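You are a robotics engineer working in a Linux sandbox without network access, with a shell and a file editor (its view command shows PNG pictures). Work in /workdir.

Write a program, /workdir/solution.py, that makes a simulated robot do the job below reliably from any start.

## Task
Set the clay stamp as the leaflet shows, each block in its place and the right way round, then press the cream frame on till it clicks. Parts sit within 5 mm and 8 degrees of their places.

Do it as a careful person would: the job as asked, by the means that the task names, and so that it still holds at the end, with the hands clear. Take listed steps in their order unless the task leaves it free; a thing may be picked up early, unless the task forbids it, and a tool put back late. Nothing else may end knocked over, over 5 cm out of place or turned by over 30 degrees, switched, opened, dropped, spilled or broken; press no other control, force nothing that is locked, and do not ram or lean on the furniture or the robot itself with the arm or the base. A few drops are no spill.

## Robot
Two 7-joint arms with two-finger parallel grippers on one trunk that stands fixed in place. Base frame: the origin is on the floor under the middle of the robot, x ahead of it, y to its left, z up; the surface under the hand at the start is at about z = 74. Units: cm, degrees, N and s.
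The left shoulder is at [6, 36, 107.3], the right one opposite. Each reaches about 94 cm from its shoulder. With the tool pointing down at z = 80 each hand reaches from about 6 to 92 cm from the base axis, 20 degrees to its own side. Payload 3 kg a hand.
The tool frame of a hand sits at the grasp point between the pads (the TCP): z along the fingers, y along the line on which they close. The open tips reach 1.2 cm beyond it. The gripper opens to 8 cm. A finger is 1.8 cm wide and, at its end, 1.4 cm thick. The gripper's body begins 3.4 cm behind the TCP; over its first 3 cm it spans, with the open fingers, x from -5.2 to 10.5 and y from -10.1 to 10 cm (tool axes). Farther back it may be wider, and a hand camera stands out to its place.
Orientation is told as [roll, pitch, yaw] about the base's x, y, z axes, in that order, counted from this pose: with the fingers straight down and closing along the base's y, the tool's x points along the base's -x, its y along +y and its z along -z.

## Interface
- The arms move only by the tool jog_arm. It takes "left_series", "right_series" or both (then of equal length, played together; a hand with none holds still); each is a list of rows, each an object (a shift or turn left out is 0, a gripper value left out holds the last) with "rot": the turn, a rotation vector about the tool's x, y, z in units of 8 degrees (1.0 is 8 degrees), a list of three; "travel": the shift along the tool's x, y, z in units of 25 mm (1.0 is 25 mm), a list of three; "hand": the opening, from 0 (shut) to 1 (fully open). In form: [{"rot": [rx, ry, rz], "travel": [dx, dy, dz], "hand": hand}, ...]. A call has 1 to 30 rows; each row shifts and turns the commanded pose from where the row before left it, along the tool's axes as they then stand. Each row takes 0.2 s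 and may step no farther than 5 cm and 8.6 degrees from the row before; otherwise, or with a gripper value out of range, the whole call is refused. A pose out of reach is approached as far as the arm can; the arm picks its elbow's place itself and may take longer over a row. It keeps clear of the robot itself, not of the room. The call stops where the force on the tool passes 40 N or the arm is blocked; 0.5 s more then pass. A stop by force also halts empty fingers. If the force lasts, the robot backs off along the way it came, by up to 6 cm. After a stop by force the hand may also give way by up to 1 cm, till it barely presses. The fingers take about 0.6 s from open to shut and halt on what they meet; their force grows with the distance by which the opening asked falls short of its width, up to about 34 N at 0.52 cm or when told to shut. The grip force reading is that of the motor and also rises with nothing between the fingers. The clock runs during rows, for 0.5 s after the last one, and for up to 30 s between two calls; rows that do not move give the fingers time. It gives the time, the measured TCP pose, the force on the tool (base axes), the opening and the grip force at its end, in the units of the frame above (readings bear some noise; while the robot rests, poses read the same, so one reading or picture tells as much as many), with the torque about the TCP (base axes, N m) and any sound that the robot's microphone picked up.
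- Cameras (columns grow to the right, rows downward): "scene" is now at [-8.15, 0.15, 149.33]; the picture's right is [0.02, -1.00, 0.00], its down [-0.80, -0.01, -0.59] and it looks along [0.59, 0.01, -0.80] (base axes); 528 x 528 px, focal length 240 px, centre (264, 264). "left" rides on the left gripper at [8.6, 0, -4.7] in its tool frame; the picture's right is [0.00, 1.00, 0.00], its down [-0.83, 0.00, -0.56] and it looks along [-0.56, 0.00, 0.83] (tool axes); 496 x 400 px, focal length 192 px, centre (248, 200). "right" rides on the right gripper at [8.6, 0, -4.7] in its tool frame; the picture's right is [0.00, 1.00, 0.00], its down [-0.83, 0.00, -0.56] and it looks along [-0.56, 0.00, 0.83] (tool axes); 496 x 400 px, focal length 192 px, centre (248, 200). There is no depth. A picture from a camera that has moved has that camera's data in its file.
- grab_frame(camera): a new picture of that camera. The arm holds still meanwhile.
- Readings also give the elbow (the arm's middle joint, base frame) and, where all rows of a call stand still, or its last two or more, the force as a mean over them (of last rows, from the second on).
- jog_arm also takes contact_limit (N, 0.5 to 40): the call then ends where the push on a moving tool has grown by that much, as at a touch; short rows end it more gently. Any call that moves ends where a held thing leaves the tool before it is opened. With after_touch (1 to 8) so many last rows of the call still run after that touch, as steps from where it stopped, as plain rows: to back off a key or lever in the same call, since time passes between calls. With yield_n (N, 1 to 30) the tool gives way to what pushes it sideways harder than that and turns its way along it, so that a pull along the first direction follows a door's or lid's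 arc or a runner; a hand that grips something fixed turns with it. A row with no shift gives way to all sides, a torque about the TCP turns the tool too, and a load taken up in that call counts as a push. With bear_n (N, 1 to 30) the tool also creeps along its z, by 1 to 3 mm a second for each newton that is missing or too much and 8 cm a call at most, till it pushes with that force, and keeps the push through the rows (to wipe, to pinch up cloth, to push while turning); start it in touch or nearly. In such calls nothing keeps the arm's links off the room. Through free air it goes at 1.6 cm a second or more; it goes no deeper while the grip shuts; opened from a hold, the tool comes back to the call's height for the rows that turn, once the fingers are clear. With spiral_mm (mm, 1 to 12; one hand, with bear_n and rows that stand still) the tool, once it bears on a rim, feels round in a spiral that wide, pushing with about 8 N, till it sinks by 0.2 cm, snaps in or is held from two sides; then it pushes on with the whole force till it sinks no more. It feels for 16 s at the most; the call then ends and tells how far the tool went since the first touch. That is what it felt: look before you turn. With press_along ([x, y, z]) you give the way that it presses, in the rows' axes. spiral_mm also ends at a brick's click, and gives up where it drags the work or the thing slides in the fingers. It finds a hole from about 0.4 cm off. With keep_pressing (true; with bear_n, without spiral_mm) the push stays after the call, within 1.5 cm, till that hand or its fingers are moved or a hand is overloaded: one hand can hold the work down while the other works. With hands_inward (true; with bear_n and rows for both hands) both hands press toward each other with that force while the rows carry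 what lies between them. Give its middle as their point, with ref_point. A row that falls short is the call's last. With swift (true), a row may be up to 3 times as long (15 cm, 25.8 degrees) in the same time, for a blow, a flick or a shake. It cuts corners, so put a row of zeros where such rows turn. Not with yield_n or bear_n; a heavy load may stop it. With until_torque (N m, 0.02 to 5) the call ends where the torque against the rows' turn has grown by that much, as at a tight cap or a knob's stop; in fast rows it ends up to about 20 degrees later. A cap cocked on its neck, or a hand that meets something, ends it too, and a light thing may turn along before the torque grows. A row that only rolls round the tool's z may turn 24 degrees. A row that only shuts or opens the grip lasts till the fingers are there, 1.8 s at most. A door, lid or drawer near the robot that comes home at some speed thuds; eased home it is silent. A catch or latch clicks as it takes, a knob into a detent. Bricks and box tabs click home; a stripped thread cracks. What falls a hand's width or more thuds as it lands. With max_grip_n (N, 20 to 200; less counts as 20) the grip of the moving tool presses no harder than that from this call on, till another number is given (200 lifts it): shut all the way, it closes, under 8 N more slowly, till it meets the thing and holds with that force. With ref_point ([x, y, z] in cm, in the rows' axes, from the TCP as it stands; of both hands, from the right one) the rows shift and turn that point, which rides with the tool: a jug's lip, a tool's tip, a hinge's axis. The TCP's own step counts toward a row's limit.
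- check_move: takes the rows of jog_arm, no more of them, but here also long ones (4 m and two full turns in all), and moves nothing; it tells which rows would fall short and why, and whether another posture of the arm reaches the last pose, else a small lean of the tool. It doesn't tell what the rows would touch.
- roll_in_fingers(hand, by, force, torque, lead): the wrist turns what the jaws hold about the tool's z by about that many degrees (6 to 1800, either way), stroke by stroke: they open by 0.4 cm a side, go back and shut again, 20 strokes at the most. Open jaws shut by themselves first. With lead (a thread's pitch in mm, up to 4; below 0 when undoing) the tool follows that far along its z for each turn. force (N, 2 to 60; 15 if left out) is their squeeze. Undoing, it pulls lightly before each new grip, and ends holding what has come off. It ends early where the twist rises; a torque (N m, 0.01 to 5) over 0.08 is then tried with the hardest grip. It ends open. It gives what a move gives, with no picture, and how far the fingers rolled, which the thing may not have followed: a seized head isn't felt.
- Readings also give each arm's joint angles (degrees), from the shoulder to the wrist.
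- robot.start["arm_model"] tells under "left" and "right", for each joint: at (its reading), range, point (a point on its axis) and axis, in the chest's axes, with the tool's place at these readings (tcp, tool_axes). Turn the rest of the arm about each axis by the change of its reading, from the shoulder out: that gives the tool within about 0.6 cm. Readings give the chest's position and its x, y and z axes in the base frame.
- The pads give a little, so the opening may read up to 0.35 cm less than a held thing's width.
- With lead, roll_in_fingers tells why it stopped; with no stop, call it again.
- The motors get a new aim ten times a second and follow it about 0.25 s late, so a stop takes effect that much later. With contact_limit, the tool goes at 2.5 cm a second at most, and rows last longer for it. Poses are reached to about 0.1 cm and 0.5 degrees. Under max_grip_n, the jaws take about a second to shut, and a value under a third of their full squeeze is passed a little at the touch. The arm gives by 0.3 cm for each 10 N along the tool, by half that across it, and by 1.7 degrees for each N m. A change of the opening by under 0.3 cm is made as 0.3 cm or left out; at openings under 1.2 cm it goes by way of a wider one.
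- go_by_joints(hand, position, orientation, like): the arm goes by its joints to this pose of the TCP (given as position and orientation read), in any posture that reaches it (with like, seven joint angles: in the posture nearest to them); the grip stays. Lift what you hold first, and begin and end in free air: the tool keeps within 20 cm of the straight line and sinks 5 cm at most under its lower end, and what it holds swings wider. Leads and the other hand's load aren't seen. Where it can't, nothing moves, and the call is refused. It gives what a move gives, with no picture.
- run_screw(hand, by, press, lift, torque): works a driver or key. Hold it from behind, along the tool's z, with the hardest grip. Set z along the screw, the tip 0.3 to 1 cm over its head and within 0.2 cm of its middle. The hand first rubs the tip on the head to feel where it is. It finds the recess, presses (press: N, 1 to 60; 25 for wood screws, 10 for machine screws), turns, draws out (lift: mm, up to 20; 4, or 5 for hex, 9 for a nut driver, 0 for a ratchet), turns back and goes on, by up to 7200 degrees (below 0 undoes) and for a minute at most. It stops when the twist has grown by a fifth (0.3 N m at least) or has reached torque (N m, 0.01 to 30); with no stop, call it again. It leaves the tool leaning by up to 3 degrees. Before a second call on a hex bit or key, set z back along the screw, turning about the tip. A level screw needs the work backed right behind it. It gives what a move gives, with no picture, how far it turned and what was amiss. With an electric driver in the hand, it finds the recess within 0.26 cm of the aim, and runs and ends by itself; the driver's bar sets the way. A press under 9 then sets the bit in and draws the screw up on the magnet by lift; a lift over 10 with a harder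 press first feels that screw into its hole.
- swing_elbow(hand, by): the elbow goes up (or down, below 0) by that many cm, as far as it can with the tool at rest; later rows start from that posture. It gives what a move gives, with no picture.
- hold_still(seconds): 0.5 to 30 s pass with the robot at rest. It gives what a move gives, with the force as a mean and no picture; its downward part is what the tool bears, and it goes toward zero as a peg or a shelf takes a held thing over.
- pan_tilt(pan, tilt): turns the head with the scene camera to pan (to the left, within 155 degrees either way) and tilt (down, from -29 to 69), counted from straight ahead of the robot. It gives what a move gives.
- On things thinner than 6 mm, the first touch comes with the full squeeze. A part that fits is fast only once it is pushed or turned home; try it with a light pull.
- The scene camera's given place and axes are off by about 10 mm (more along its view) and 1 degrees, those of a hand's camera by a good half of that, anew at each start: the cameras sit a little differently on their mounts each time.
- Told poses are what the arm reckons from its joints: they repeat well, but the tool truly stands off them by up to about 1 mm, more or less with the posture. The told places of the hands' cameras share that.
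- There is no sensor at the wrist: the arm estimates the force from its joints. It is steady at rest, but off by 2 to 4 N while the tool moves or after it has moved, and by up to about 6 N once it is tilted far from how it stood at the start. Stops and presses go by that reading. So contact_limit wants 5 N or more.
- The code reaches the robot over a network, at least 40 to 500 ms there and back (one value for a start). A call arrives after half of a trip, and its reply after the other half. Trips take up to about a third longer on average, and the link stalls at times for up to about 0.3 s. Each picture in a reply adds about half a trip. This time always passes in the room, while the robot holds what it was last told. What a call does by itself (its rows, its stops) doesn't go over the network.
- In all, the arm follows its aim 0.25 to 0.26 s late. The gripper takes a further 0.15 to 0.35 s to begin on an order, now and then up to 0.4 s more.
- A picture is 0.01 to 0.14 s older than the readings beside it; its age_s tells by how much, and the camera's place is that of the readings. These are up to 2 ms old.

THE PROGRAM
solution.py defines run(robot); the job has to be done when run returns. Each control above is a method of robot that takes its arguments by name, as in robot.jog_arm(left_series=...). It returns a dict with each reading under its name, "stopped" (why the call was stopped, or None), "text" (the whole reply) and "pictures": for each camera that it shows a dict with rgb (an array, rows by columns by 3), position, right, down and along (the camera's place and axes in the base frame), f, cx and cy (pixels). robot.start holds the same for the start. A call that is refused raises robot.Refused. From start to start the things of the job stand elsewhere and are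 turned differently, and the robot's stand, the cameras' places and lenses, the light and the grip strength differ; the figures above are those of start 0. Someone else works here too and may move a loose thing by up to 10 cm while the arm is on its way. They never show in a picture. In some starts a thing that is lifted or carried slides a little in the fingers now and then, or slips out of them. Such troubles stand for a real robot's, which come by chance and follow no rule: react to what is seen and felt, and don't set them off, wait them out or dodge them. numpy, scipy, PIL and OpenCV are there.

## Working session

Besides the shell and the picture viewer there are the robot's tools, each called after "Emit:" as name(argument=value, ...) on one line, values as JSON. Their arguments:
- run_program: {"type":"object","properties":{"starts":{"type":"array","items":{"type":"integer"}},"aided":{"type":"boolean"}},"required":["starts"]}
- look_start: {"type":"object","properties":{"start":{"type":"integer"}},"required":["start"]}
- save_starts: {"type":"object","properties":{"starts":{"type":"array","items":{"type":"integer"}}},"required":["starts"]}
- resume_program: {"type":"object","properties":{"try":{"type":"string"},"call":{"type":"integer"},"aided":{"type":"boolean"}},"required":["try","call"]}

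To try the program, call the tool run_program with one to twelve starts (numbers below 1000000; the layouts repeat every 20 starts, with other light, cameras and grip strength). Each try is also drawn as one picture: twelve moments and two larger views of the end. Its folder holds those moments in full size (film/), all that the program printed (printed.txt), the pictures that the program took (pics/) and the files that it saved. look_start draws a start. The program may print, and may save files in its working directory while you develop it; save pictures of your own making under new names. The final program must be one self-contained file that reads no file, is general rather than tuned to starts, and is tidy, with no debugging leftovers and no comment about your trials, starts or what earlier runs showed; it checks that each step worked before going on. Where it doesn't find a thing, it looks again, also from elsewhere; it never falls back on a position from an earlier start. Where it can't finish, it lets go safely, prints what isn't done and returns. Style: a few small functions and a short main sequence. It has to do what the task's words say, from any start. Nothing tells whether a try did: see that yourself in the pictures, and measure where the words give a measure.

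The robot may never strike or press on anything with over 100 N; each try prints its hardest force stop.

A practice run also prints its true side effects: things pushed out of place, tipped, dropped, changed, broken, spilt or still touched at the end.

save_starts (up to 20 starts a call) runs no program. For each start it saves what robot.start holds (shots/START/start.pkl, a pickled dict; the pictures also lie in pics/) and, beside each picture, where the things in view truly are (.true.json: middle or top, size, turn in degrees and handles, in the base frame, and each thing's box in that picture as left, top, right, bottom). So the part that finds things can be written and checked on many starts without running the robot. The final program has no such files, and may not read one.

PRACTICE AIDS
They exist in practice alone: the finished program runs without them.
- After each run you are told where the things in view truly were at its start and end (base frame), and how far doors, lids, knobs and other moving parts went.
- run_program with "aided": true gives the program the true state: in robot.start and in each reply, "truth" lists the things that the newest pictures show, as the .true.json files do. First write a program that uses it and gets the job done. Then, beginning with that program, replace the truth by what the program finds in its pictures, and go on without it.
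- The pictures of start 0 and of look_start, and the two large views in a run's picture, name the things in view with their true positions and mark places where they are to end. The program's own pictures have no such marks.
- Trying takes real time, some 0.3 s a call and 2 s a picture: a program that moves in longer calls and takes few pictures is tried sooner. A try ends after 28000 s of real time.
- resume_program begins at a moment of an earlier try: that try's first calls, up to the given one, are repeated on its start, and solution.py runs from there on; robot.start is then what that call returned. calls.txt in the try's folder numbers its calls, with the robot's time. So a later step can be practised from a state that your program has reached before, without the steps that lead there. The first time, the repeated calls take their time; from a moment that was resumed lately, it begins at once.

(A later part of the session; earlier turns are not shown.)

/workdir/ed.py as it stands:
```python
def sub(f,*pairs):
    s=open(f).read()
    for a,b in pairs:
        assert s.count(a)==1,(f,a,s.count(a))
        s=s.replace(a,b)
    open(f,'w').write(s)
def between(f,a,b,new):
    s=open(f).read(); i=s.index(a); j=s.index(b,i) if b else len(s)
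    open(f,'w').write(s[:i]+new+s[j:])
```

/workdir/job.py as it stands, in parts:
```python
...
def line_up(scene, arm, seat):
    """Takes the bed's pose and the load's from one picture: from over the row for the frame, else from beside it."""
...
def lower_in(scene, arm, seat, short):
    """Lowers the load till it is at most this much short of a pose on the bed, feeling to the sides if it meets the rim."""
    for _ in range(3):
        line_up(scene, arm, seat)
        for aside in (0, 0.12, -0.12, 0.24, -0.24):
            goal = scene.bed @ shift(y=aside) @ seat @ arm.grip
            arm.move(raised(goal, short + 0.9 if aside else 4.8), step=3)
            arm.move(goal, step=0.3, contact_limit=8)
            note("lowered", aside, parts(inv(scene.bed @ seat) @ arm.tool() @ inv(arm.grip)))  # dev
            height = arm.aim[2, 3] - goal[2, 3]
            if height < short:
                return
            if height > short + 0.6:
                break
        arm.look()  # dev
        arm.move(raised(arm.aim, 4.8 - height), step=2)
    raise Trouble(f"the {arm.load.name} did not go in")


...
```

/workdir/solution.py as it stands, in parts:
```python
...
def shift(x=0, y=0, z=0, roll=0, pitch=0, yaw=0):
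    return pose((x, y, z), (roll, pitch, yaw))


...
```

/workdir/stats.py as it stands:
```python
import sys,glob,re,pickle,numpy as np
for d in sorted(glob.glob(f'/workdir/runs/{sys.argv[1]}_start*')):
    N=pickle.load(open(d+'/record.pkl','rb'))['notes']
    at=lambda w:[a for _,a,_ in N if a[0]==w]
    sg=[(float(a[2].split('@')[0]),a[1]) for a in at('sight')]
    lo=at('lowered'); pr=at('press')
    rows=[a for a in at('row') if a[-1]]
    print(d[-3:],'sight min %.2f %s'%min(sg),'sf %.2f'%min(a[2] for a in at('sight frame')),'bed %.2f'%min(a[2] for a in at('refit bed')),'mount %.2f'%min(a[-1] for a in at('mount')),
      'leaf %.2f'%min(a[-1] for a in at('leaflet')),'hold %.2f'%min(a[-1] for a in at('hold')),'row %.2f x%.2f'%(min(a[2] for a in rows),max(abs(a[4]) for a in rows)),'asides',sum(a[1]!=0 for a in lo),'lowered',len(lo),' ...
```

Emit:
run_program(starts=[120,123,125,126,128,129,133,134,138,139])

```text
start 120: the program ran to its end; ended at 412 s after 225 calls; force stops 0; side effects: none; picture: runs/027_start120/film.png
truly, at the start (base frame, cm): steel stamp bed middle [50.1, -12.9, 75.6], turned -161.0 degrees; star block middle [61.3, 2.9, 75.6], turned -64.0 degrees; letter block middle [74.5, -45.3, 75.6], turned -86.0 degrees; letter block middle [67.9, 0.0, 75.6], turned -34.0 degrees; letter block middle [69.7, -40.0, 75.6], turned 155.0 degrees; letter block middle [84.3, 10.0, 75.6], turned 55.0 degrees; letter block middle [68.1, -24.9, 75.6], turned -99.0 degrees; letter block middle [57.3, -1.2, 75.6], turned -79.0 degrees; letter block middle [75.4, -24.4, 75.6], turned 175.0 degrees; letter block middle [66.8, 25.8, 75.6], turned 10.0 degrees; star block middle [50.9, -28.1, 75.6], turned 94.0 degrees;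 keeper frame middle [77.6, -6.4, 75.8], turned 80.0 degrees; frame rest middle [77.3, -5.6, 74.6], turned -92.0 degrees
truly, at the end (base frame, cm): steel stamp bed middle [50.1, -12.9, 75.6], turned -161.0 degrees; star block middle [42.5, -15.6, 76.8], turned -161.0 degrees; letter block middle [44.2, -15.0, 76.8], turned -161.0 degrees; letter block middle [45.8, -14.5, 76.8], turned -161.0 degrees; letter block middle [47.5, -13.9, 76.8], turned -161.0 degrees; letter block middle [49.1, -13.3, 76.8], turned -161.0 degrees; letter block middle [51.1, -12.6, 76.8], turned -162.0 degrees; letter block middle [52.9, -12.0, 76.8], turned -161.0 degrees; letter block middle [54.5, -11.4, 76.8], turned -161.0 degrees; letter block middle [56.2, -10.8, 76.8], turned 19.0 degrees; star block middle [57.9, -10.3, 76.8], turned 19.0 degrees; keeper frame middle [50.1, -12.9, 76.7], turned 19.0 degrees; small clay petal middle [72.8, 57.8, 77.5], turned -90.0 degrees
Looking afresh: stopped in row 4 (right hand): the held thing left the tool; the commanded pose is now the measured one

start 123: the program ran to its end; ended at 368 s after 201 calls; force stops 0; side effects: none; picture: runs/027_start123/film.png
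truly, at the start (base frame, cm): steel stamp bed middle [60.7, -5.7, 75.6], turned -161.0 degrees; star block middle [68.3, 15.3, 75.6], turned 33.0 degrees; letter block middle [66.6, -33.7, 75.6], turned -3.0 degrees; letter block middle [60.0, 13.7, 75.6], turned 58.0 degrees; letter block middle [77.8, -32.1, 75.6], turned -90.0 degrees; letter block middle [82.4, 26.9, 75.6], turned 49.0 degrees; letter block middle [71.2, -16.8, 75.6], turned -77.0 degrees; letter block middle [76.5, 11.6, 75.6], turned 95.0 degrees; letter block middle [72.3, -27.3, 75.6], turned 176.0 degrees; letter block middle [66.6, 30.6, 75.6], turned -100.0 degrees; star block middle [53.6, -26.6, 75.6], turned -113.0 degrees; keeper frame middle [77.7, -3.3, 75.8], turned -91.0 degrees; frame rest middle [77.7, -3.3, 74.6], turned -91.0 degrees; small clay petal middle [72.8, 67.8, 77.5], turned -90.0 degrees
truly, at the end (base frame, cm): steel stamp bed middle [60.7, -5.7, 75.6], turned -161.0 degrees; star block middle [53.0, -8.3, 76.8], turned 18.0 degrees; letter block middle [54.6, -7.7, 76.8], turned -162.0 degrees; letter block middle [56.3, -7.1, 76.8], turned -162.0 degrees; letter block middle [58.0, -6.6, 76.8], turned -162.0 degrees; letter block middle [59.6, -6.0, 76.8], turned -162.0 degrees; letter block middle [61.6, -5.4, 76.8], turned -162.0 degrees; letter block middle [63.4, -4.8, 76.8], turned 18.0 degrees; letter block middle [65.0, -4.2, 76.8], turned -162.0 degrees; letter block middle [66.7, -3.7, 76.8], turned -162.0 degrees; star block middle [68.4, -3.1, 76.8], turned -162.0 degrees; keeper frame middle [60.7, -5.7, 76.7], turned -162.0 degrees

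start 125: the program ran to its end; ended at 524 s after 275 calls; force stops 0; side effects: none; picture: runs/027_start125/film.png
truly, at the start (base frame, cm): steel stamp bed middle [57.5, -6.6, 75.6], turned 89.0 degrees; star block middle [64.0, 22.3, 75.6], turned -34.0 degrees; letter block middle [67.0, -36.0, 75.6], turned -137.0 degrees; letter block middle [60.4, 16.2, 75.6], turned -5.0 degrees; letter block middle [57.4, -29.7, 75.6], turned -87.0 degrees; letter block middle [76.0, 21.6, 75.6], turned 77.0 degrees; letter block middle [48.8, -12.5, 75.6], turned -87.0 degrees; letter block middle [49.5, 0.6, 75.6], turned 23.0 degrees; letter block middle [52.4, -22.3, 75.6], turned 149.0 degrees; letter block middle [47.7, 31.8, 75.6], turned -62.0 degrees; star block middle [47.2, -32.7, 75.6], turned -156.0 degrees; keeper frame middle [72.0, -6.2, 75.8], turned -82.0 degrees; frame rest middle [72.0, -6.2, 74.6], turned -82.0 degrees; stamp leaflet middle [90.2, -2.4, 87.3], turned -89.0 degrees; small clay petal middle [62.8, 62.8, 77.5], turned -90.0 degrees; clay candle seat middle [69.7, 60.2, 76.1], turned -90.0 degrees
truly, at the end (base frame, cm): steel stamp bed middle [57.5, -6.6, 75.6], turned 89.0 degrees; star block middle [57.7, 1.5, 76.8], turned -91.0 degrees; letter block middle [57.7, -0.3, 76.8], turned 89.0 degrees; letter block middle [57.7, -2.0, 76.8], turned 89.0 degrees; letter block middle [57.6, -3.8, 76.8], turned 89.0 degrees; letter block middle [57.6, -5.5, 76.8], turned 89.0 degrees; letter block middle [57.5, -7.5, 76.8], turned 89.0 degrees; letter block middle [57.5, -9.5, 76.8], turned 89.0 degrees; letter block middle [57.4, -11.3, 76.8], turned 89.0 degrees; letter block middle [57.4, -13.0, 76.8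], turned -91.0 degrees; star block middle [57.3, -14.8, 76.8], turned -91.0 degrees; keeper frame middle [57.5, -6.6, 76.7], turned -91.0 degrees; small clay petal middle [62.8, 62.8, 77.5], turned -90.0 degrees
Looking afresh: stopped in row 4 (right hand): the held thing left the tool; the commanded pose is now the measured one
Looking afresh: stopped in row 9 (right hand): the held thing left the tool; the commanded pose is now the measured one

start 126: the program ran to its end; ended at 523 s after 275 calls; force stops 0; side effects: none; picture: runs/027_start126/film.png
truly, at the start (base frame, cm): steel stamp bed middle [50.5, -8.9, 75.6], turned 72.0 degrees; star block middle [72.5, 7.6, 75.6], turned 54.0 degrees; letter block middle [47.5, -41.5, 75.6], turned -54.0 degrees; letter block middle [55.3, 13.0, 75.6], turned 32.0 degrees; letter block middle [68.6, -41.1, 75.6], turned -117.0 degrees; letter block middle [78.2, 11.8, 75.6], turned 122.0 degrees; letter block middle [61.2, -19.3, 75.6], turned -161.0 degrees; letter block middle [68.8, 2.7, 75.6], turned -101.0 degrees; letter block middle [68.3, -34.8, 75.6], turned -149.0 degrees; letter block middle [75.6, 26.6, 75.6], turned 178.0 degrees; star block middle [59.8, -34.6, 75.6], turned -137.0 degrees; keeper frame middle [74.4, -18.2, 75.8], turned -93.0 degrees; frame rest middle [73.2, -17.1, 74.6], turned -64.0 degrees; stamp leaflet middle [96.3, -15.6, 87.3], turned -87.0 degrees
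truly, at the end (base frame, cm): steel stamp bed middle [50.5, -8.9, 75.6], turned 72.0 degrees; star block middle [53.1, -1.2, 76.8], turned 72.0 degrees; letter block middle [52.6, -2.9, 76.8], turned 72.0 degrees; letter block middle [52.0, -4.5, 76.8], turned 72.0 degrees; letter block middle [51.4, -6.2, 76.8], turned 72.0 degrees; letter block middle [50.9, -7.9, 76.8], turned 72.0 degrees; letter block middle [50.3, -9.7, 76.8], turned 71.0 degrees; letter block middle [49.7, -11.6, 76.8], turned -108.0 degrees; letter block middle [49.1, -13.3, 76.8], turned 72.0 degrees; letter block middle [48.5, -15.0, 76.8], turned 72.0 degrees; star block middle [48.0, -16.6, 76.8], turned -108.0 degrees; keeper frame middle [50.5, -8.9, 76.7], turned -108.0 degrees; clay candle seat middle [74.7, 55.2, 76.1], turned -90.0 degrees
Looking afresh: stopped in row 6 (right hand): the held thing left the tool; the commanded pose is now the measured one
Looking afresh: stopped in row 5 (right hand): the held thing left the tool; the commanded pose is now the measured one
Looking afresh: stopped in row 6 (right hand): the held thing left the tool; the commanded pose is now the measured one

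start 128: the program ran to its end; ended at 404 s after 200 calls; force stops 0; side effects: none; picture: runs/027_start128/film.png
truly, at the start (base frame, cm): steel stamp bed middle [57.3, -8.9, 75.6], turned 11.0 degrees; star block middle [73.8, 13.9, 75.6], turned -77.0 degrees; letter block middle [61.3, -29.4, 75.6], turned -162.0 degrees; letter block middle [65.5, 28.2, 75.6], turned -27.0 degrees; letter block middle [72.0, -28.5, 75.6], turned -64.0 degrees; letter block middle [75.8, 23.6, 75.6], turned 81.0 degrees; letter block middle [65.7, -24.2, 75.6], turned -122.0 degrees; letter block middle [56.9, 11.8, 75.6], turned -174.0 degrees; letter block middle [59.4, -23.9, 75.6], turned -175.0 degrees; letter block middle [70.6, 35.6, 75.6], turned 163.0 degrees; star block middle [60.7, -18.7, 75.6], turned 72.0 degrees; keeper frame middle [81.3, -2.6, 75.8], turned -94.0 degrees; frame rest middle [81.3, -2.6, 74.6], turned -94.0 degrees
truly, at the end (base frame, cm): steel stamp bed middle [57.3, -8.9, 75.6], turned 11.0 degrees; star block middle [65.3, -7.3, 76.8], turned -169.0 degrees; letter block middle [63.5, -7.7, 76.8], turned 11.0 degrees; letter block middle [61.8, -8.0, 76.8], turned 11.0 degrees; letter block middle [60.1, -8.4, 76.8], turned 11.0 degrees; letter block middle [58.3, -8.7, 76.8], turned 11.0 degrees; letter block middle [56.3, -9.1, 76.8], turned 11.0 degrees; letter block middle [54.5, -9.4, 76.8], turned -169.0 degrees; letter block middle [52.8, -9.7, 76.8], turned 11.0 degrees; letter block middle [51.1, -10.1, 76.8], turned -169.0 degrees; star block middle [49.4, -10.5, 76.8], turned 11.0 degrees; keeper frame middle [57.3, -8.9, 76.7], turned -169.0 degrees

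start 129: the program ran to its end; ended at 416 s after 200 calls; force stops 0; side effects: none; picture: runs/027_start129/film.png
truly, at the start (base frame, cm): steel stamp bed middle [59.0, 0.8, 75.6], turned 105.0 degrees; star block middle [67.2, 18.6, 75.6], turned -177.0 degrees; letter block middle [47.2, -28.0, 75.6], turned 97.0 degrees; letter block middle [53.2, 25.8, 75.6], turned -37.0 degrees; letter block middle [70.5, -28.1, 75.6], turned -116.0 degrees; letter block middle [55.9, 35.8, 75.6], turned -69.0 degrees; letter block middle [47.9, -5.6, 75.6], turned 42.0 degrees; letter block middle [58.5, 19.4, 75.6], turned -178.0 degrees; letter block middle [67.9, -17.6, 75.6], turned 45.0 degrees; letter block middle [72.5, 42.4, 75.6], turned 17.0 degrees; star block middle [59.8, -22.5, 75.6], turned 162.0 degrees; keeper frame middle [71.9, -0.1, 75.8], turned -92.0 degrees; frame rest middle [71.9, -0.1, 74.6], turned -92.0 degrees; small clay petal middle [67.8, 67.8, 77.5], turned -90.0 degrees
truly, at the end (base frame, cm): steel stamp bed middle [59.0, 0.8, 75.6], turned 105.0 degrees; star block middle [56.9, 8.7, 76.8], turned 105.0 degrees; letter block middle [57.4, 7.0, 76.8], turned 105.0 degrees; letter block middle [57.8, 5.3, 76.8], turned 105.0 degrees; letter block middle [58.3, 3.6, 76.8], turned 105.0 degrees; letter block middle [58.7, 1.8, 76.8], turned 104.0 degrees; letter block middle [59.2, -0.1, 76.8], turned 105.0 degrees; letter block middle [59.7, -2.0, 76.8], turned 105.0 degrees; letter block middle [60.2, -3.7, 76.8], turned 105.0 degrees; letter block middle [60.7, -5.4, 76.8], turned -75.0 degrees; star block middle [61.1, -7.1, 76.8], turned -75.0 degrees; keeper frame middle [59.0, 0.8, 76.7], turned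 -75.0 degrees

start 133: the program ran to its end; ended at 486 s after 251 calls; force stops 0; side effects: none; picture: runs/027_start133/film.png
truly, at the start (base frame, cm): steel stamp bed middle [51.5, 1.7, 75.6], turned 101.0 degrees; star block middle [64.4, 18.0, 75.6], turned -28.0 degrees; letter block middle [45.8, -34.9, 75.6], turned -23.0 degrees; letter block middle [43.4, 14.2, 75.6], turned 8.0 degrees; letter block middle [63.2, -30.7, 75.6], turned 40.0 degrees; letter block middle [60.3, 31.5, 75.6], turned -97.0 degrees; letter block middle [42.4, -7.8, 75.6], turned -55.0 degrees; letter block middle [61.1, 25.1, 75.6], turned 151.0 degrees; letter block middle [53.8, -28.9, 75.6], turned 15.0 degrees; letter block middle [43.9, 35.3, 75.6], turned -140.0 degrees; star block middle [48.1, -28.2, 75.6], turned -90.0 degrees; keeper frame middle [66.5, 1.7, 75.8], turned -111.0 degrees; frame rest middle [66.5, 1.7, 74.6], turned -111.0 degrees; small clay petal middle [62.8, 67.8, 77.5], turned -90.0 degrees; clay candle seat middle [69.7, 65.2, 76.1], turned -90.0 degrees
truly, at the end (base frame, cm): steel stamp bed middle [51.5, 1.7, 75.6], turned 101.0 degrees; star block middle [50.0, 9.7, 76.8], turned -79.0 degrees; letter block middle [50.3, 8.0, 76.8], turned 101.0 degrees; letter block middle [50.7, 6.3, 76.8], turned 101.0 degrees; letter block middle [51.0, 4.5, 76.8], turned 101.0 degrees; letter block middle [51.4, 2.8, 76.8], turned 101.0 degrees; letter block middle [51.7, 0.9, 76.8], turned 101.0 degrees; letter block middle [52.1, -1.0, 76.8], turned 101.0 degrees; letter block middle [52.4, -2.8, 76.8], turned 101.0 degrees; letter block middle [52.8, -4.5, 76.8], turned 101.0 degrees; star block middle [53.1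, -6.2, 76.8], turned -79.0 degrees; keeper frame middle [51.5, 1.7, 76.7], turned -79.0 degrees; spacer tube middle [51.5, -80.8, 81.5], turned -90.0 degrees
Looking afresh: stopped in row 4 (right hand): the held thing left the tool; the commanded pose is now the measured one
Looking afresh: stopped in row 4 (left hand): the held thing left the tool; the commanded pose is now the measured one

start 134: the program ran to its end; ended at 338 s after 200 calls; force stops 0; side effects: none; picture: runs/027_start134/film.png
truly, at the start (base frame, cm): steel stamp bed middle [50.7, -4.7, 75.6], turned 128.0 degrees; star block middle [56.4, 16.7, 75.6], turned 159.0 degrees; letter block middle [64.5, -42.5, 75.6], turned -129.0 degrees; letter block middle [60.0, 10.7, 75.6], turned -3.0 degrees; letter block middle [61.2, -32.8, 75.6], turned -171.0 degrees; letter block middle [60.5, 23.9, 75.6], turned 68.0 degrees; letter block middle [51.4, -24.0, 75.6], turned 4.0 degrees; letter block middle [46.7, 10.4, 75.6], turned -35.0 degrees; letter block middle [69.4, -24.2, 75.6], turned -157.0 degrees; letter block middle [48.4, 33.5, 75.6], turned 50.0 degrees; star block middle [60.9, -27.6, 75.6], turned -120.0 degrees; keeper frame middle [68.9, -2.9, 75.8], turned -102.0 degrees; frame rest middle [68.9, -2.9, 74.6], turned -102.0 degrees; stamp leaflet middle [88.0, -9.8, 87.3], turned -92.0 degrees
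truly, at the end (base frame, cm): steel stamp bed middle [50.7, -4.7, 75.6], turned 128.0 degrees; star block middle [45.7, 1.7, 76.8], turned 128.0 degrees; letter block middle [46.8, 0.4, 76.8], turned 128.0 degrees; letter block middle [47.9, -1.0, 76.8], turned 128.0 degrees; letter block middle [49.0, -2.4, 76.8], turned 128.0 degrees; letter block middle [50.1, -3.8, 76.8], turned 128.0 degrees; letter block middle [51.4, -5.4, 76.8], turned 128.0 degrees; letter block middle [52.5, -6.9, 76.8], turned -51.0 degrees; letter block middle [53.6, -8.3, 76.8], turned 129.0 degrees; letter block middle [54.7, -9.7, 76.8], turned -52.0 degrees; star block middle [55.8, -11.0, 76.8], turned -52.0 degrees; keeper frame middle [50.7, -4.7, 76.7], turned -52.0 degrees

start 138: the program ran to its end; ended at 381 s after 202 calls; force stops 0; side effects: none; picture: runs/027_start138/film.png
truly, at the start (base frame, cm): steel stamp bed middle [57.4, -16.5, 75.6], turned 174.0 degrees; star block middle [71.1, 13.5, 75.6], turned 6.0 degrees; letter block middle [52.2, -34.0, 75.6], turned -73.0 degrees; letter block middle [64.0, 12.5, 75.6], turned -135.0 degrees; letter block middle [76.6, -39.3, 75.6], turned -90.0 degrees; letter block middle [59.4, 7.2, 75.6], turned 118.0 degrees; letter block middle [62.5, -27.0, 75.6], turned -65.0 degrees; letter block middle [57.0, -0.7, 75.6], turned -76.0 degrees; letter block middle [67.7, -29.6, 75.6], turned -87.0 degrees; letter block middle [63.1, 25.2, 75.6], turned -127.0 degrees; star block middle [48.7, -28.4, 75.6], turned -20.0 degrees; keeper frame middle [76.5, -4.8, 75.8], turned -82.0 degrees; frame rest middle [76.5, -4.8, 74.6], turned -82.0 degrees
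truly, at the end (base frame, cm): steel stamp bed middle [57.4, -16.5, 75.6], turned 174.0 degrees; star block middle [49.4, -15.6, 76.8], turned -6.0 degrees; letter block middle [51.1, -15.8, 76.8], turned 174.0 degrees; letter block middle [52.9, -16.0, 76.8], turned 174.0 degrees; letter block middle [54.6, -16.2, 76.8], turned 174.0 degrees; letter block middle [56.4, -16.4, 76.8], turned 174.0 degrees; letter block middle [58.5, -16.7, 76.8], turned 174.0 degrees; letter block middle [60.2, -16.8, 76.8], turned -6.0 degrees; letter block middle [62.0, -17.0, 76.8], turned 174.0 degrees; letter block middle [63.7, -17.2, 76.8], turned 174.0 degrees; star block middle [65.5, -17.3, 76.8], turned -6.0 degrees; keeper frame middle [57.4, -16.5, 76.7], turned -6.0 degrees

start 139: the program ran to its end; ended at 412 s after 220 calls; force stops 0; side effects: none; picture: runs/027_start139/film.png
truly, at the start (base frame, cm): steel stamp bed middle [43.5, -5.0, 75.6], turned -175.0 degrees; star block middle [74.6, 12.9, 75.6], turned -86.0 degrees; letter block middle [55.9, -38.8, 75.6], turned -122.0 degrees; letter block middle [55.8, 18.5, 75.6], turned 115.0 degrees; letter block middle [61.2, -29.3, 75.6], turned -79.0 degrees; letter block middle [67.9, 26.6, 75.6], turned 88.0 degrees; letter block middle [50.8, -15.3, 75.6], turned -77.0 degrees; letter block middle [59.9, 4.2, 75.6], turned -74.0 degrees; letter block middle [67.6, -34.3, 75.6], turned 168.0 degrees; letter block middle [46.5, 11.6, 75.6], turned -157.0 degrees; star block middle [60.7, -19.7, 75.6], turned -114.0 degrees; keeper frame middle [70.2, -6.0, 75.8], turned 82.0 degrees; frame rest middle [68.0, -6.0, 74.6], turned -90.0 degrees
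truly, at the end (base frame, cm): steel stamp bed middle [43.5, -5.0, 75.6], turned -175.0 degrees; star block middle [51.7, -4.4, 76.8], turned -175.0 degrees; letter block middle [37.3, -5.5, 76.8], turned -176.0 degrees; letter block middle [39.0, -5.3, 76.8], turned -176.0 degrees; letter block middle [40.8, -5.2, 76.8], turned -176.0 degrees; letter block middle [42.5, -5.1, 76.8], turned -176.0 degrees; letter block middle [44.5, -4.9, 76.8], turned -176.0 degrees; letter block middle [46.4, -4.8, 76.8], turned 5.0 degrees; letter block middle [48.2, -4.7, 76.8], turned -175.0 degrees; letter block middle [49.9, -4.5, 76.8], turned -175.0 degrees; star block middle [35.5, -5.6, 76.8], turned 4.0 degrees; keeper frame middle [43.5, -5.0, 76.7], turned -175.0 degrees; small clay petal middle [62.8, 62.8, 77.5], turned -90.0 degrees
Looking afresh: stopped in row 7 (left hand): the held thing left the tool; the commanded pose is now the measured one
```

```bash
cd /workdir; for f in see act job; do cp $f.py tmp/${f}_027.py; done; python stats.py 027 | cut -c1-170; python - <<'E'
import glob,pickle
for d in sorted(glob.glob('/workdir/runs/02[67]_start*')):
    N=pickle.load(open(d+'/record.pkl','rb'))['notes']; last=None
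    for n,a,_ in N:
        if a[0] in('plan',): last=a[1]
        if a[0]=='TROUBLE': print(d[-3:],last,str(a[1])[11:17],end=' | ')
        if a[0] in('AWKWARD','plan rough'): print(d[-3:],n,a[0],a[1],end=' | ')
E
```

```text
120 sight min 0.56 A sf 0.80 bed 0.72 mount 0.87 leaf 0.60 hold 0.64 row 0.63 x0.20 asides 1 lowered 12 press 1 regrips 2 awk 0 tr 1 cpu 46
123 sight min 0.49 A sf 0.72 bed 0.60 mount 0.92 leaf 0.67 hold 0.57 row 0.72 x0.15 asides 2 lowered 13 press 1 regrips 0 awk 0 tr 0 cpu 33
125 sight min 0.77 E sf 0.70 bed 0.59 mount 0.90 leaf 0.62 hold 0.65 row 0.56 x0.15 asides 1 lowered 12 press 1 regrips 6 awk 0 tr 2 cpu 61
126 sight min 0.56 E sf 0.79 bed 0.65 mount 0.92 leaf 0.59 hold 0.69 row 0.72 x0.10 asides 2 lowered 13 press 1 regrips 4 awk 0 tr 3 cpu 80
128 sight min 0.79 A sf 0.70 bed 0.60 mount 0.85 leaf 0.68 hold 0.62 row 0.74 x0.15 asides 0 lowered 11 press 1 regrips 3 awk 0 tr 0 cpu 33
129 sight min 0.74 E sf 0.70 bed 0.59 mount 0.85 leaf 0.67 hold 0.59 row 0.73 x0.10 asides 1 lowered 12 press 1 regrips 2 awk 0 tr 0 cpu 29
133 sight min 0.67 A sf 0.65 bed 0.58 mount 0.81 leaf 0.52 hold 0.62 row 0.71 x0.15 asides 2 lowered 13 press 1 regrips 0 awk 0 tr 2 cpu 60
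134 sight min 0.73 star sf 0.55 bed 0.47 mount 0.78 leaf 0.67 hold 0.51 row 0.77 x0.20 asides 7 lowered 18 press 1 regrips 0 awk 0 tr 0 cpu 30
138 sight min 0.62 A sf 0.56 bed 0.55 mount 0.86 leaf 0.54 hold 0.56 row 0.73 x0.25 asides 0 lowered 11 press 1 regrips 0 awk 1 tr 0 cpu 33
139 sight min 0.67 O sf 0.62 bed 0.68 mount 0.84 leaf 0.63 hold 0.60 row 0.72 x0.10 asides 0 lowered 11 press 1 regrips 2 awk 0 tr 1 cpu 48
102 E row 4  | 111 star row 4  | 111 E row 4  | 111 star row 3  | 112 C row 9  | 117 star row 3  | 120 frame row 4  | 125 C row 4  | 125 T row 9  | 126 E row 6  | 126 E row 5  | 126 V row 6  | 133 E row 4  | 133 A row 4  | 138 62 AWKWARD the fingers missed the R | 138 66 plan rough R | 139 star row 7  | 
```

```bash
cd /workdir && grep -E "\] (refit bed|lowered|hold|mount|sight frame|frame|refit by)" runs/027_start134/log.txt | sed -E 's/ +/ /g; s/ 0\. 0\. 0\. / /' | cut -c1-100; echo; grep -E "^\[(5[4-9]|6[0-7])\] (plan|sight|fingers|AWK|move|blots)" runs/027_start138/log.txt | sed -E 's/ +/ /g' | cut -c1-150; grep -E "row .* 0\.[56][0-9] .*True" runs/027_start125/log.txt
```

```text
[9] mount [-0.11 -0. -0.08 0. 0. -0. ] [ 0.34 -0.52 -1.01 0.03 -0.19 -0.08] 0.84
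[18] mount [ 0.05 -0.07 -0.01 0. 0. -0. ] [ 0.27 0.57 -0.61 -0.26 -0.06 -0.02] 0.78
[18] frame [68.76 -3.04 75.11 -0.94 -0.08 77.35]
[20] refit bed [-0.19 -0.31 -0.48] 0.73
[22] refit bed [0. 0.05 0.28] 0.56
[35] hold star [ 0.02 0. 0.03 -0. -0.36 -0. ] 1
[35] refit bed [-0.03 0.08 -0.11] 0.82
[37] lowered 0 [ 0.01 -0.03 0.11 -0.2 -0.26 0.19]
[49] hold C [-0. 0. 0.13 0. 0.04 -0. ] 1
[49] refit bed [ 0.06 -0.09 -0.08] 0.71
[51] lowered 0 [-0.09 -0. 0.55 0.3 -0.06 -0.53]
[53] lowered 0.12 [ 0.05 -0.01 0.18 -0.4 -0.16 -0.04]
[64] hold R [-0.01 0. 0.13 -0. 0.27 -0. ] 1
[64] refit bed [-0.04 -0.15 0.29] 0.70
[66] lowered 0 [-0.06 0.15 -0.03 -0.1 0.17 0.28]
[77] hold E [ 0.01 0. 0.1 -0. -0.23 0. ] 1
[77] refit bed [ 0.14 0.14 -0.19] 0.68
[79] lowered 0 [-0.03 -0.05 0.59 0.2 0.17 -0.23]
[81] lowered 0.12 [ 0.01 0.07 0.09 0.2 0.17 -0.23]
[95] hold A [ 0.03 0. -0.04 -0. -0.62 -0. ] 1
[95] refit bed [-0.14 0.09 0.1 ] 0.81
[97] lowered 0 [ 0.02 -0.01 0.02 0. 0.08 0.07]
[111] hold star [ 0.24 0. -0.06 -0. -5.48 -0. ] 1
[111] refit bed [ 0.09 -0.2 0.24] 0.72
[113] lowered 0 [-0.04 0.05 0.5 0.1 0.02 0.22]
[115] lowered 0.12 [0.02 0.08 0.5 0. 0.02 0.23]
[117] lowered -0.12 [-0. -0.1 0.69 -0. 0.02 -0.27]
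[119] lowered 0.24 [-0.03 0.18 -0.01 0.1 0.02 -0.28]
[131] hold O [ 0.04 0. -0.03 -0. -0.92 0. ] 1
[131] refit bed [-0.19 0.19 -0.21] 0.86
[133] lowered 0 [ 0.08 0.03 -0.01 -0.1 -0.12 -0.06]
[145] hold V [ 0.06 0. 0.09 -0. -1.34 -0. ] 1
[145] refit bed [ 0.24 -0.1 -0.18] 0.68
[147] lowered 0 [ 0.05 -0. 0.53 -0.1 -0.14 -0.18]
[149] lowered 0.12 [ 0.01 0.05 0.03 -0.2 -0.14 -0.18]
[163] hold I [ 0.04 -0. -0.07 -0. -0.92 0. ] 1
[163] refit bed [-0.16 0.11 0.05] 0.88
[165] lowered 0 [-0.03 -0.01 0.1 0.1 -0.12 -0.04]
[177] hold T [ 0. 0. 0.15 -0. -0.02 0. ] 1
[177] refit bed [ 0.09 -0.21 -0.3 ] 0.47
[179] lowered 0 [-0.07 -0.02 0.74 -0.2 -0.02 0.16]
[181] lowered 0.12 [-0.07 0.11 0.06 0.2 0.08 0.16]
[185] refit bed [-0.14 0.1 0.67] 0.53
[187] sight frame [69.01 -2.91 75.2 -0.24 0.26 77.37] 0.55
[193] hold frame [-0.08 0. 0.12 -0.06 -0.1 0.31] 0.51
[193] refit by signs 0.25 -0.02 -0.29
[195] lowered 0 [-0.16 0.01 0.41 0.14 -0.2 0.08]

[54] move right [ 40. -42. 100. -0. 0. -0.] err [-0.14 0.08 -0.05 -0.2 0.5 -0.1 ] F [-0.1, -0.6, 0.7] 8.00 [16.3, -33.8, -27.3, 159.1, -18.2, 53.5, 4.
[56] move left [64.24 12.53 82.5 0. 0. 45.44] err [ 0.12 -0.07 -0.41 0.3 0.4 0.04] F [0.2, 1.3, 0.2] 3.60 [11.4, 33.8, 11.0, 109.5, -9.2, 37.4, 73.3] 
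[57] sight R 0.92@[63.9 12.6 74. ] up 1.0 -135 0.03@[73.4 2.5 74. ] up 1.0 160
[57] plan R left [ -0.2 0. 2.3 0. 0. 180. ] direct
[58] move left [64.09 12.74 80.5 0. 0. 45.32] err [-0.08 -0.16 0.09 0.1 0. -0.08] F [0.3, 0.4, 0.5] 3.60 [12.1, 36.6, 9.9, 109.1, -10.2, 35.1, 73.9] N
[59] move left [64.09 12.74 76.3 0. 0. 45.32] err [-0.09 -0.1 0.13 0. 0. -0.08] F [-0.2, -0.7, 0.1] 3.60 [13.1, 41.8, 8.6, 107.5, -11.0, 31.4, 74.3] N
[60] fingers 2.89 37.20 [0.3, -0.5, 0.6] None None
[61] fingers 3.58 0.00 [0.3, -0.3, 0.5] None None
[62] move left [64.09 12.74 82.5 0. 0. 45.32] err [-0.07 -0.12 0.24 0. 0. -0.08] F [0.2, 0.7, -0.8] 3.58 [12.3, 34.3, 9.8, 109.6, -9.2, 36.9, 73.2] No
[62] AWKWARD the fingers missed the R
[63] move left [69.6 18.25 86. 0. 0. 45. ] err [-0.03 -0.12 0.18 0. -0.1 0.2 ] F [0.0, -0.1, 0.0] 8.00 [7.3, 35.2, 9.2, 101.3, -7.7, 44.1, 65.2] None 
[64] blots R 0.76@[63.9 12.6] 0.72@[63.9 12.6]
[65] move left [69.56 18.29 86. 0. 0. 45. ] err [-0.14 -0.12 0.04 0. -0.1 -0.3 ] F [-0.2, 0.2, 0.2] 8.00 [7.3, 35.1, 9.1, 101.3, -7.6, 44.2, 65.5] Non
[66] blots R 0.74@[63.9 12.6] 0.71@[63.9 12.6]
[66] plan rough R left [0. 0. 1.55 0. 0. 0. ] [ -3.05 -29.62] [70. 40. 74. 0. 0. 0.32]
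[67] move left [ 63.9 12.61 81.75 0. 0. -134.68] err [ 0.05 0.12 -0.06 -0. -0.2 0.22] F [0.7, 1.6, 0.1] 6.60 [-16.5, 44.0, 41.0, 107.5, -40.5, 44.2, -
[246] row E 0.56 0.41 0.05 -0.05 True
[246] row R 0.72 0.61 0.05 -0.05 True
[246] row C 0.78 0.54 0.10 -0.05 True
[260] row T 0.90 0.55 0.00 0.05 True
[260] row R 0.84 0.54 -0.05 0.05 True
[260] row C 0.87 0.59 -0.05 0.05 True
```

```bash
cd /workdir && python - <<'E'
from ed import *
sub('job.py',('''    """Lowers the load till it is at most this much short of a pose on the bed, feeling to the sides if it meets the rim."""
    for _ in range(3):
        line_up(scene, arm, seat)
        for aside in (0, 0.12, -0.12, 0.24, -0.24):
            goal = scene.bed @ shift(y=aside) @ seat @ arm.grip
''','''    """Lowers the load till it is at most this much short of a pose on the bed, feeling about if it meets an edge."""
    for along in (0, 0.15, -0.15):
        line_up(scene, arm, seat)
        for aside in (0, 0.12, -0.12, 0.24, -0.24, 0.36, -0.36):
            goal = scene.bed @ shift(along, aside) @ seat @ arm.grip
'''))
E
python build.py final >/dev/null; awk 'length>120' solution.py
```

```text
SIGNS["star"] = np.array([[(*dot, z) for dot in [*arc(1, 1, 0, 0, a - 22.5, a + 22.5, 3) * [[.38], [.76], [.38]], (0, 0)]
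    """Where a camera is told to sit on its hand, and where it really does, going by the open fingers in its pictures."""
    start, = search(shape, view, grid(x + steps, y + steps, [z]), grid([roll], [pitch], yaw + np.linspace(-3, 3, 9) * reach), 1)
        place, _, view = max(tries, key=lambda t: t[1] * t[2].sees(apply(t[0], shape.points)).mean() + tint * steel(t[2], t[0]))
    mask = cv2.morphologyEx(cv2.morphologyEx(inked, cv2.MORPH_CLOSE, square(0.7 + thick)), cv2.MORPH_OPEN, square(thick))
        total, weight = (cv2.GaussianBlur(m, (0, 0), min(self.size.max() / 16, 4)) for m in (image * self.valid, self.valid))
        return [cv2.GaussianBlur(cv2.resize(mask, self.size, interpolation=cv2.INTER_AREA) / np.float32(255), (0, 0), 0.9)
        _, rest = nnls(np.column_stack([body, body - 0.7 * top, body + top, body + sign * (0.7 if self.name == "E" else -1)]), self.seen.ravel())
        cv2.fillConvexPoly(drawing, cv2.convexHull(np.int32(np.round(stroke[:, 1::-1] / .05 + (22, 16)))), -1 if name == "E" else 1)
    return grid(*(np.linspace(a, b, int(b - a) + 2) for a, b in zip(corners[0, :2], corners[-1, :2])), [corners[-1, 2] / 2])
                for place, boxes in solids for local in [apply(inv(place), points)] for corners in boxes), default=np.inf)
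        """The spot in the free part of the channel where a sharp edge crosses its floor, if any: something lies there."""
            (match, x, y), (flipped, *_) = (read_sign(view, self.bed @ SLOTS[k] @ shift(yaw=yaw), name, 0.35) for yaw in (0, 180))
        signs = [(slot[0, 3], *read_sign(view, self.bed @ slot, name, 0.6)) for name, slot in zip(WORD, SLOTS) if name != "E"]
        self.fingers = np.vstack([(FINGER + (0, gap / 2, 0)) * (1, side, 1) for gap in (self.opening, width) for side in (-1, 1)])
        yield Grip(apply(shift(yaw=yaw), (back, 0, 2.9)), yaw, 48, 2.5, False, 6 * back + abs(wrap(4 * yaw)) / 20, play=1)
    for yaw, pitch, off, height in grid(range(0, 360, 45), (0, 25, -25), (0, .4, -.4, .8, -.8), (.35, 1.55, 2.4, 2.8, 4.75)):
    solids, yaw, rim = scene.solids(thing) + [(scene.rest, [box(10, 4, -1, 1)])], heading(thing.place), outline(thing.box)
    spots = [shift(x, y, TABLE, yaw=yaw + turn) for x, y, turn in grid(range(46, 72, 4), range(-40, 41, 4), range(0, 360, 45))]
    picks = [(grip_cost(arm, grip, thing.place @ half, solids), arm, grip, half) for arm, grip in holds for half in halves]
    cost, arm, grip, half = min(((cost + puts.get((arm, grip), np.inf), arm, grip, half) for cost, arm, grip, half in picks),
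        near = [blot for level in (0.5, 0.3) for blot in scene.blots(view, block.name, level) if norm(blot[0] - block.middle()) < 4]
            over = [shift(along, z=10, yaw=yaw) @ shift(pitch=pitch) @ DOWN for yaw in (0, 180) for pitch in (0, 12, -12)]
```

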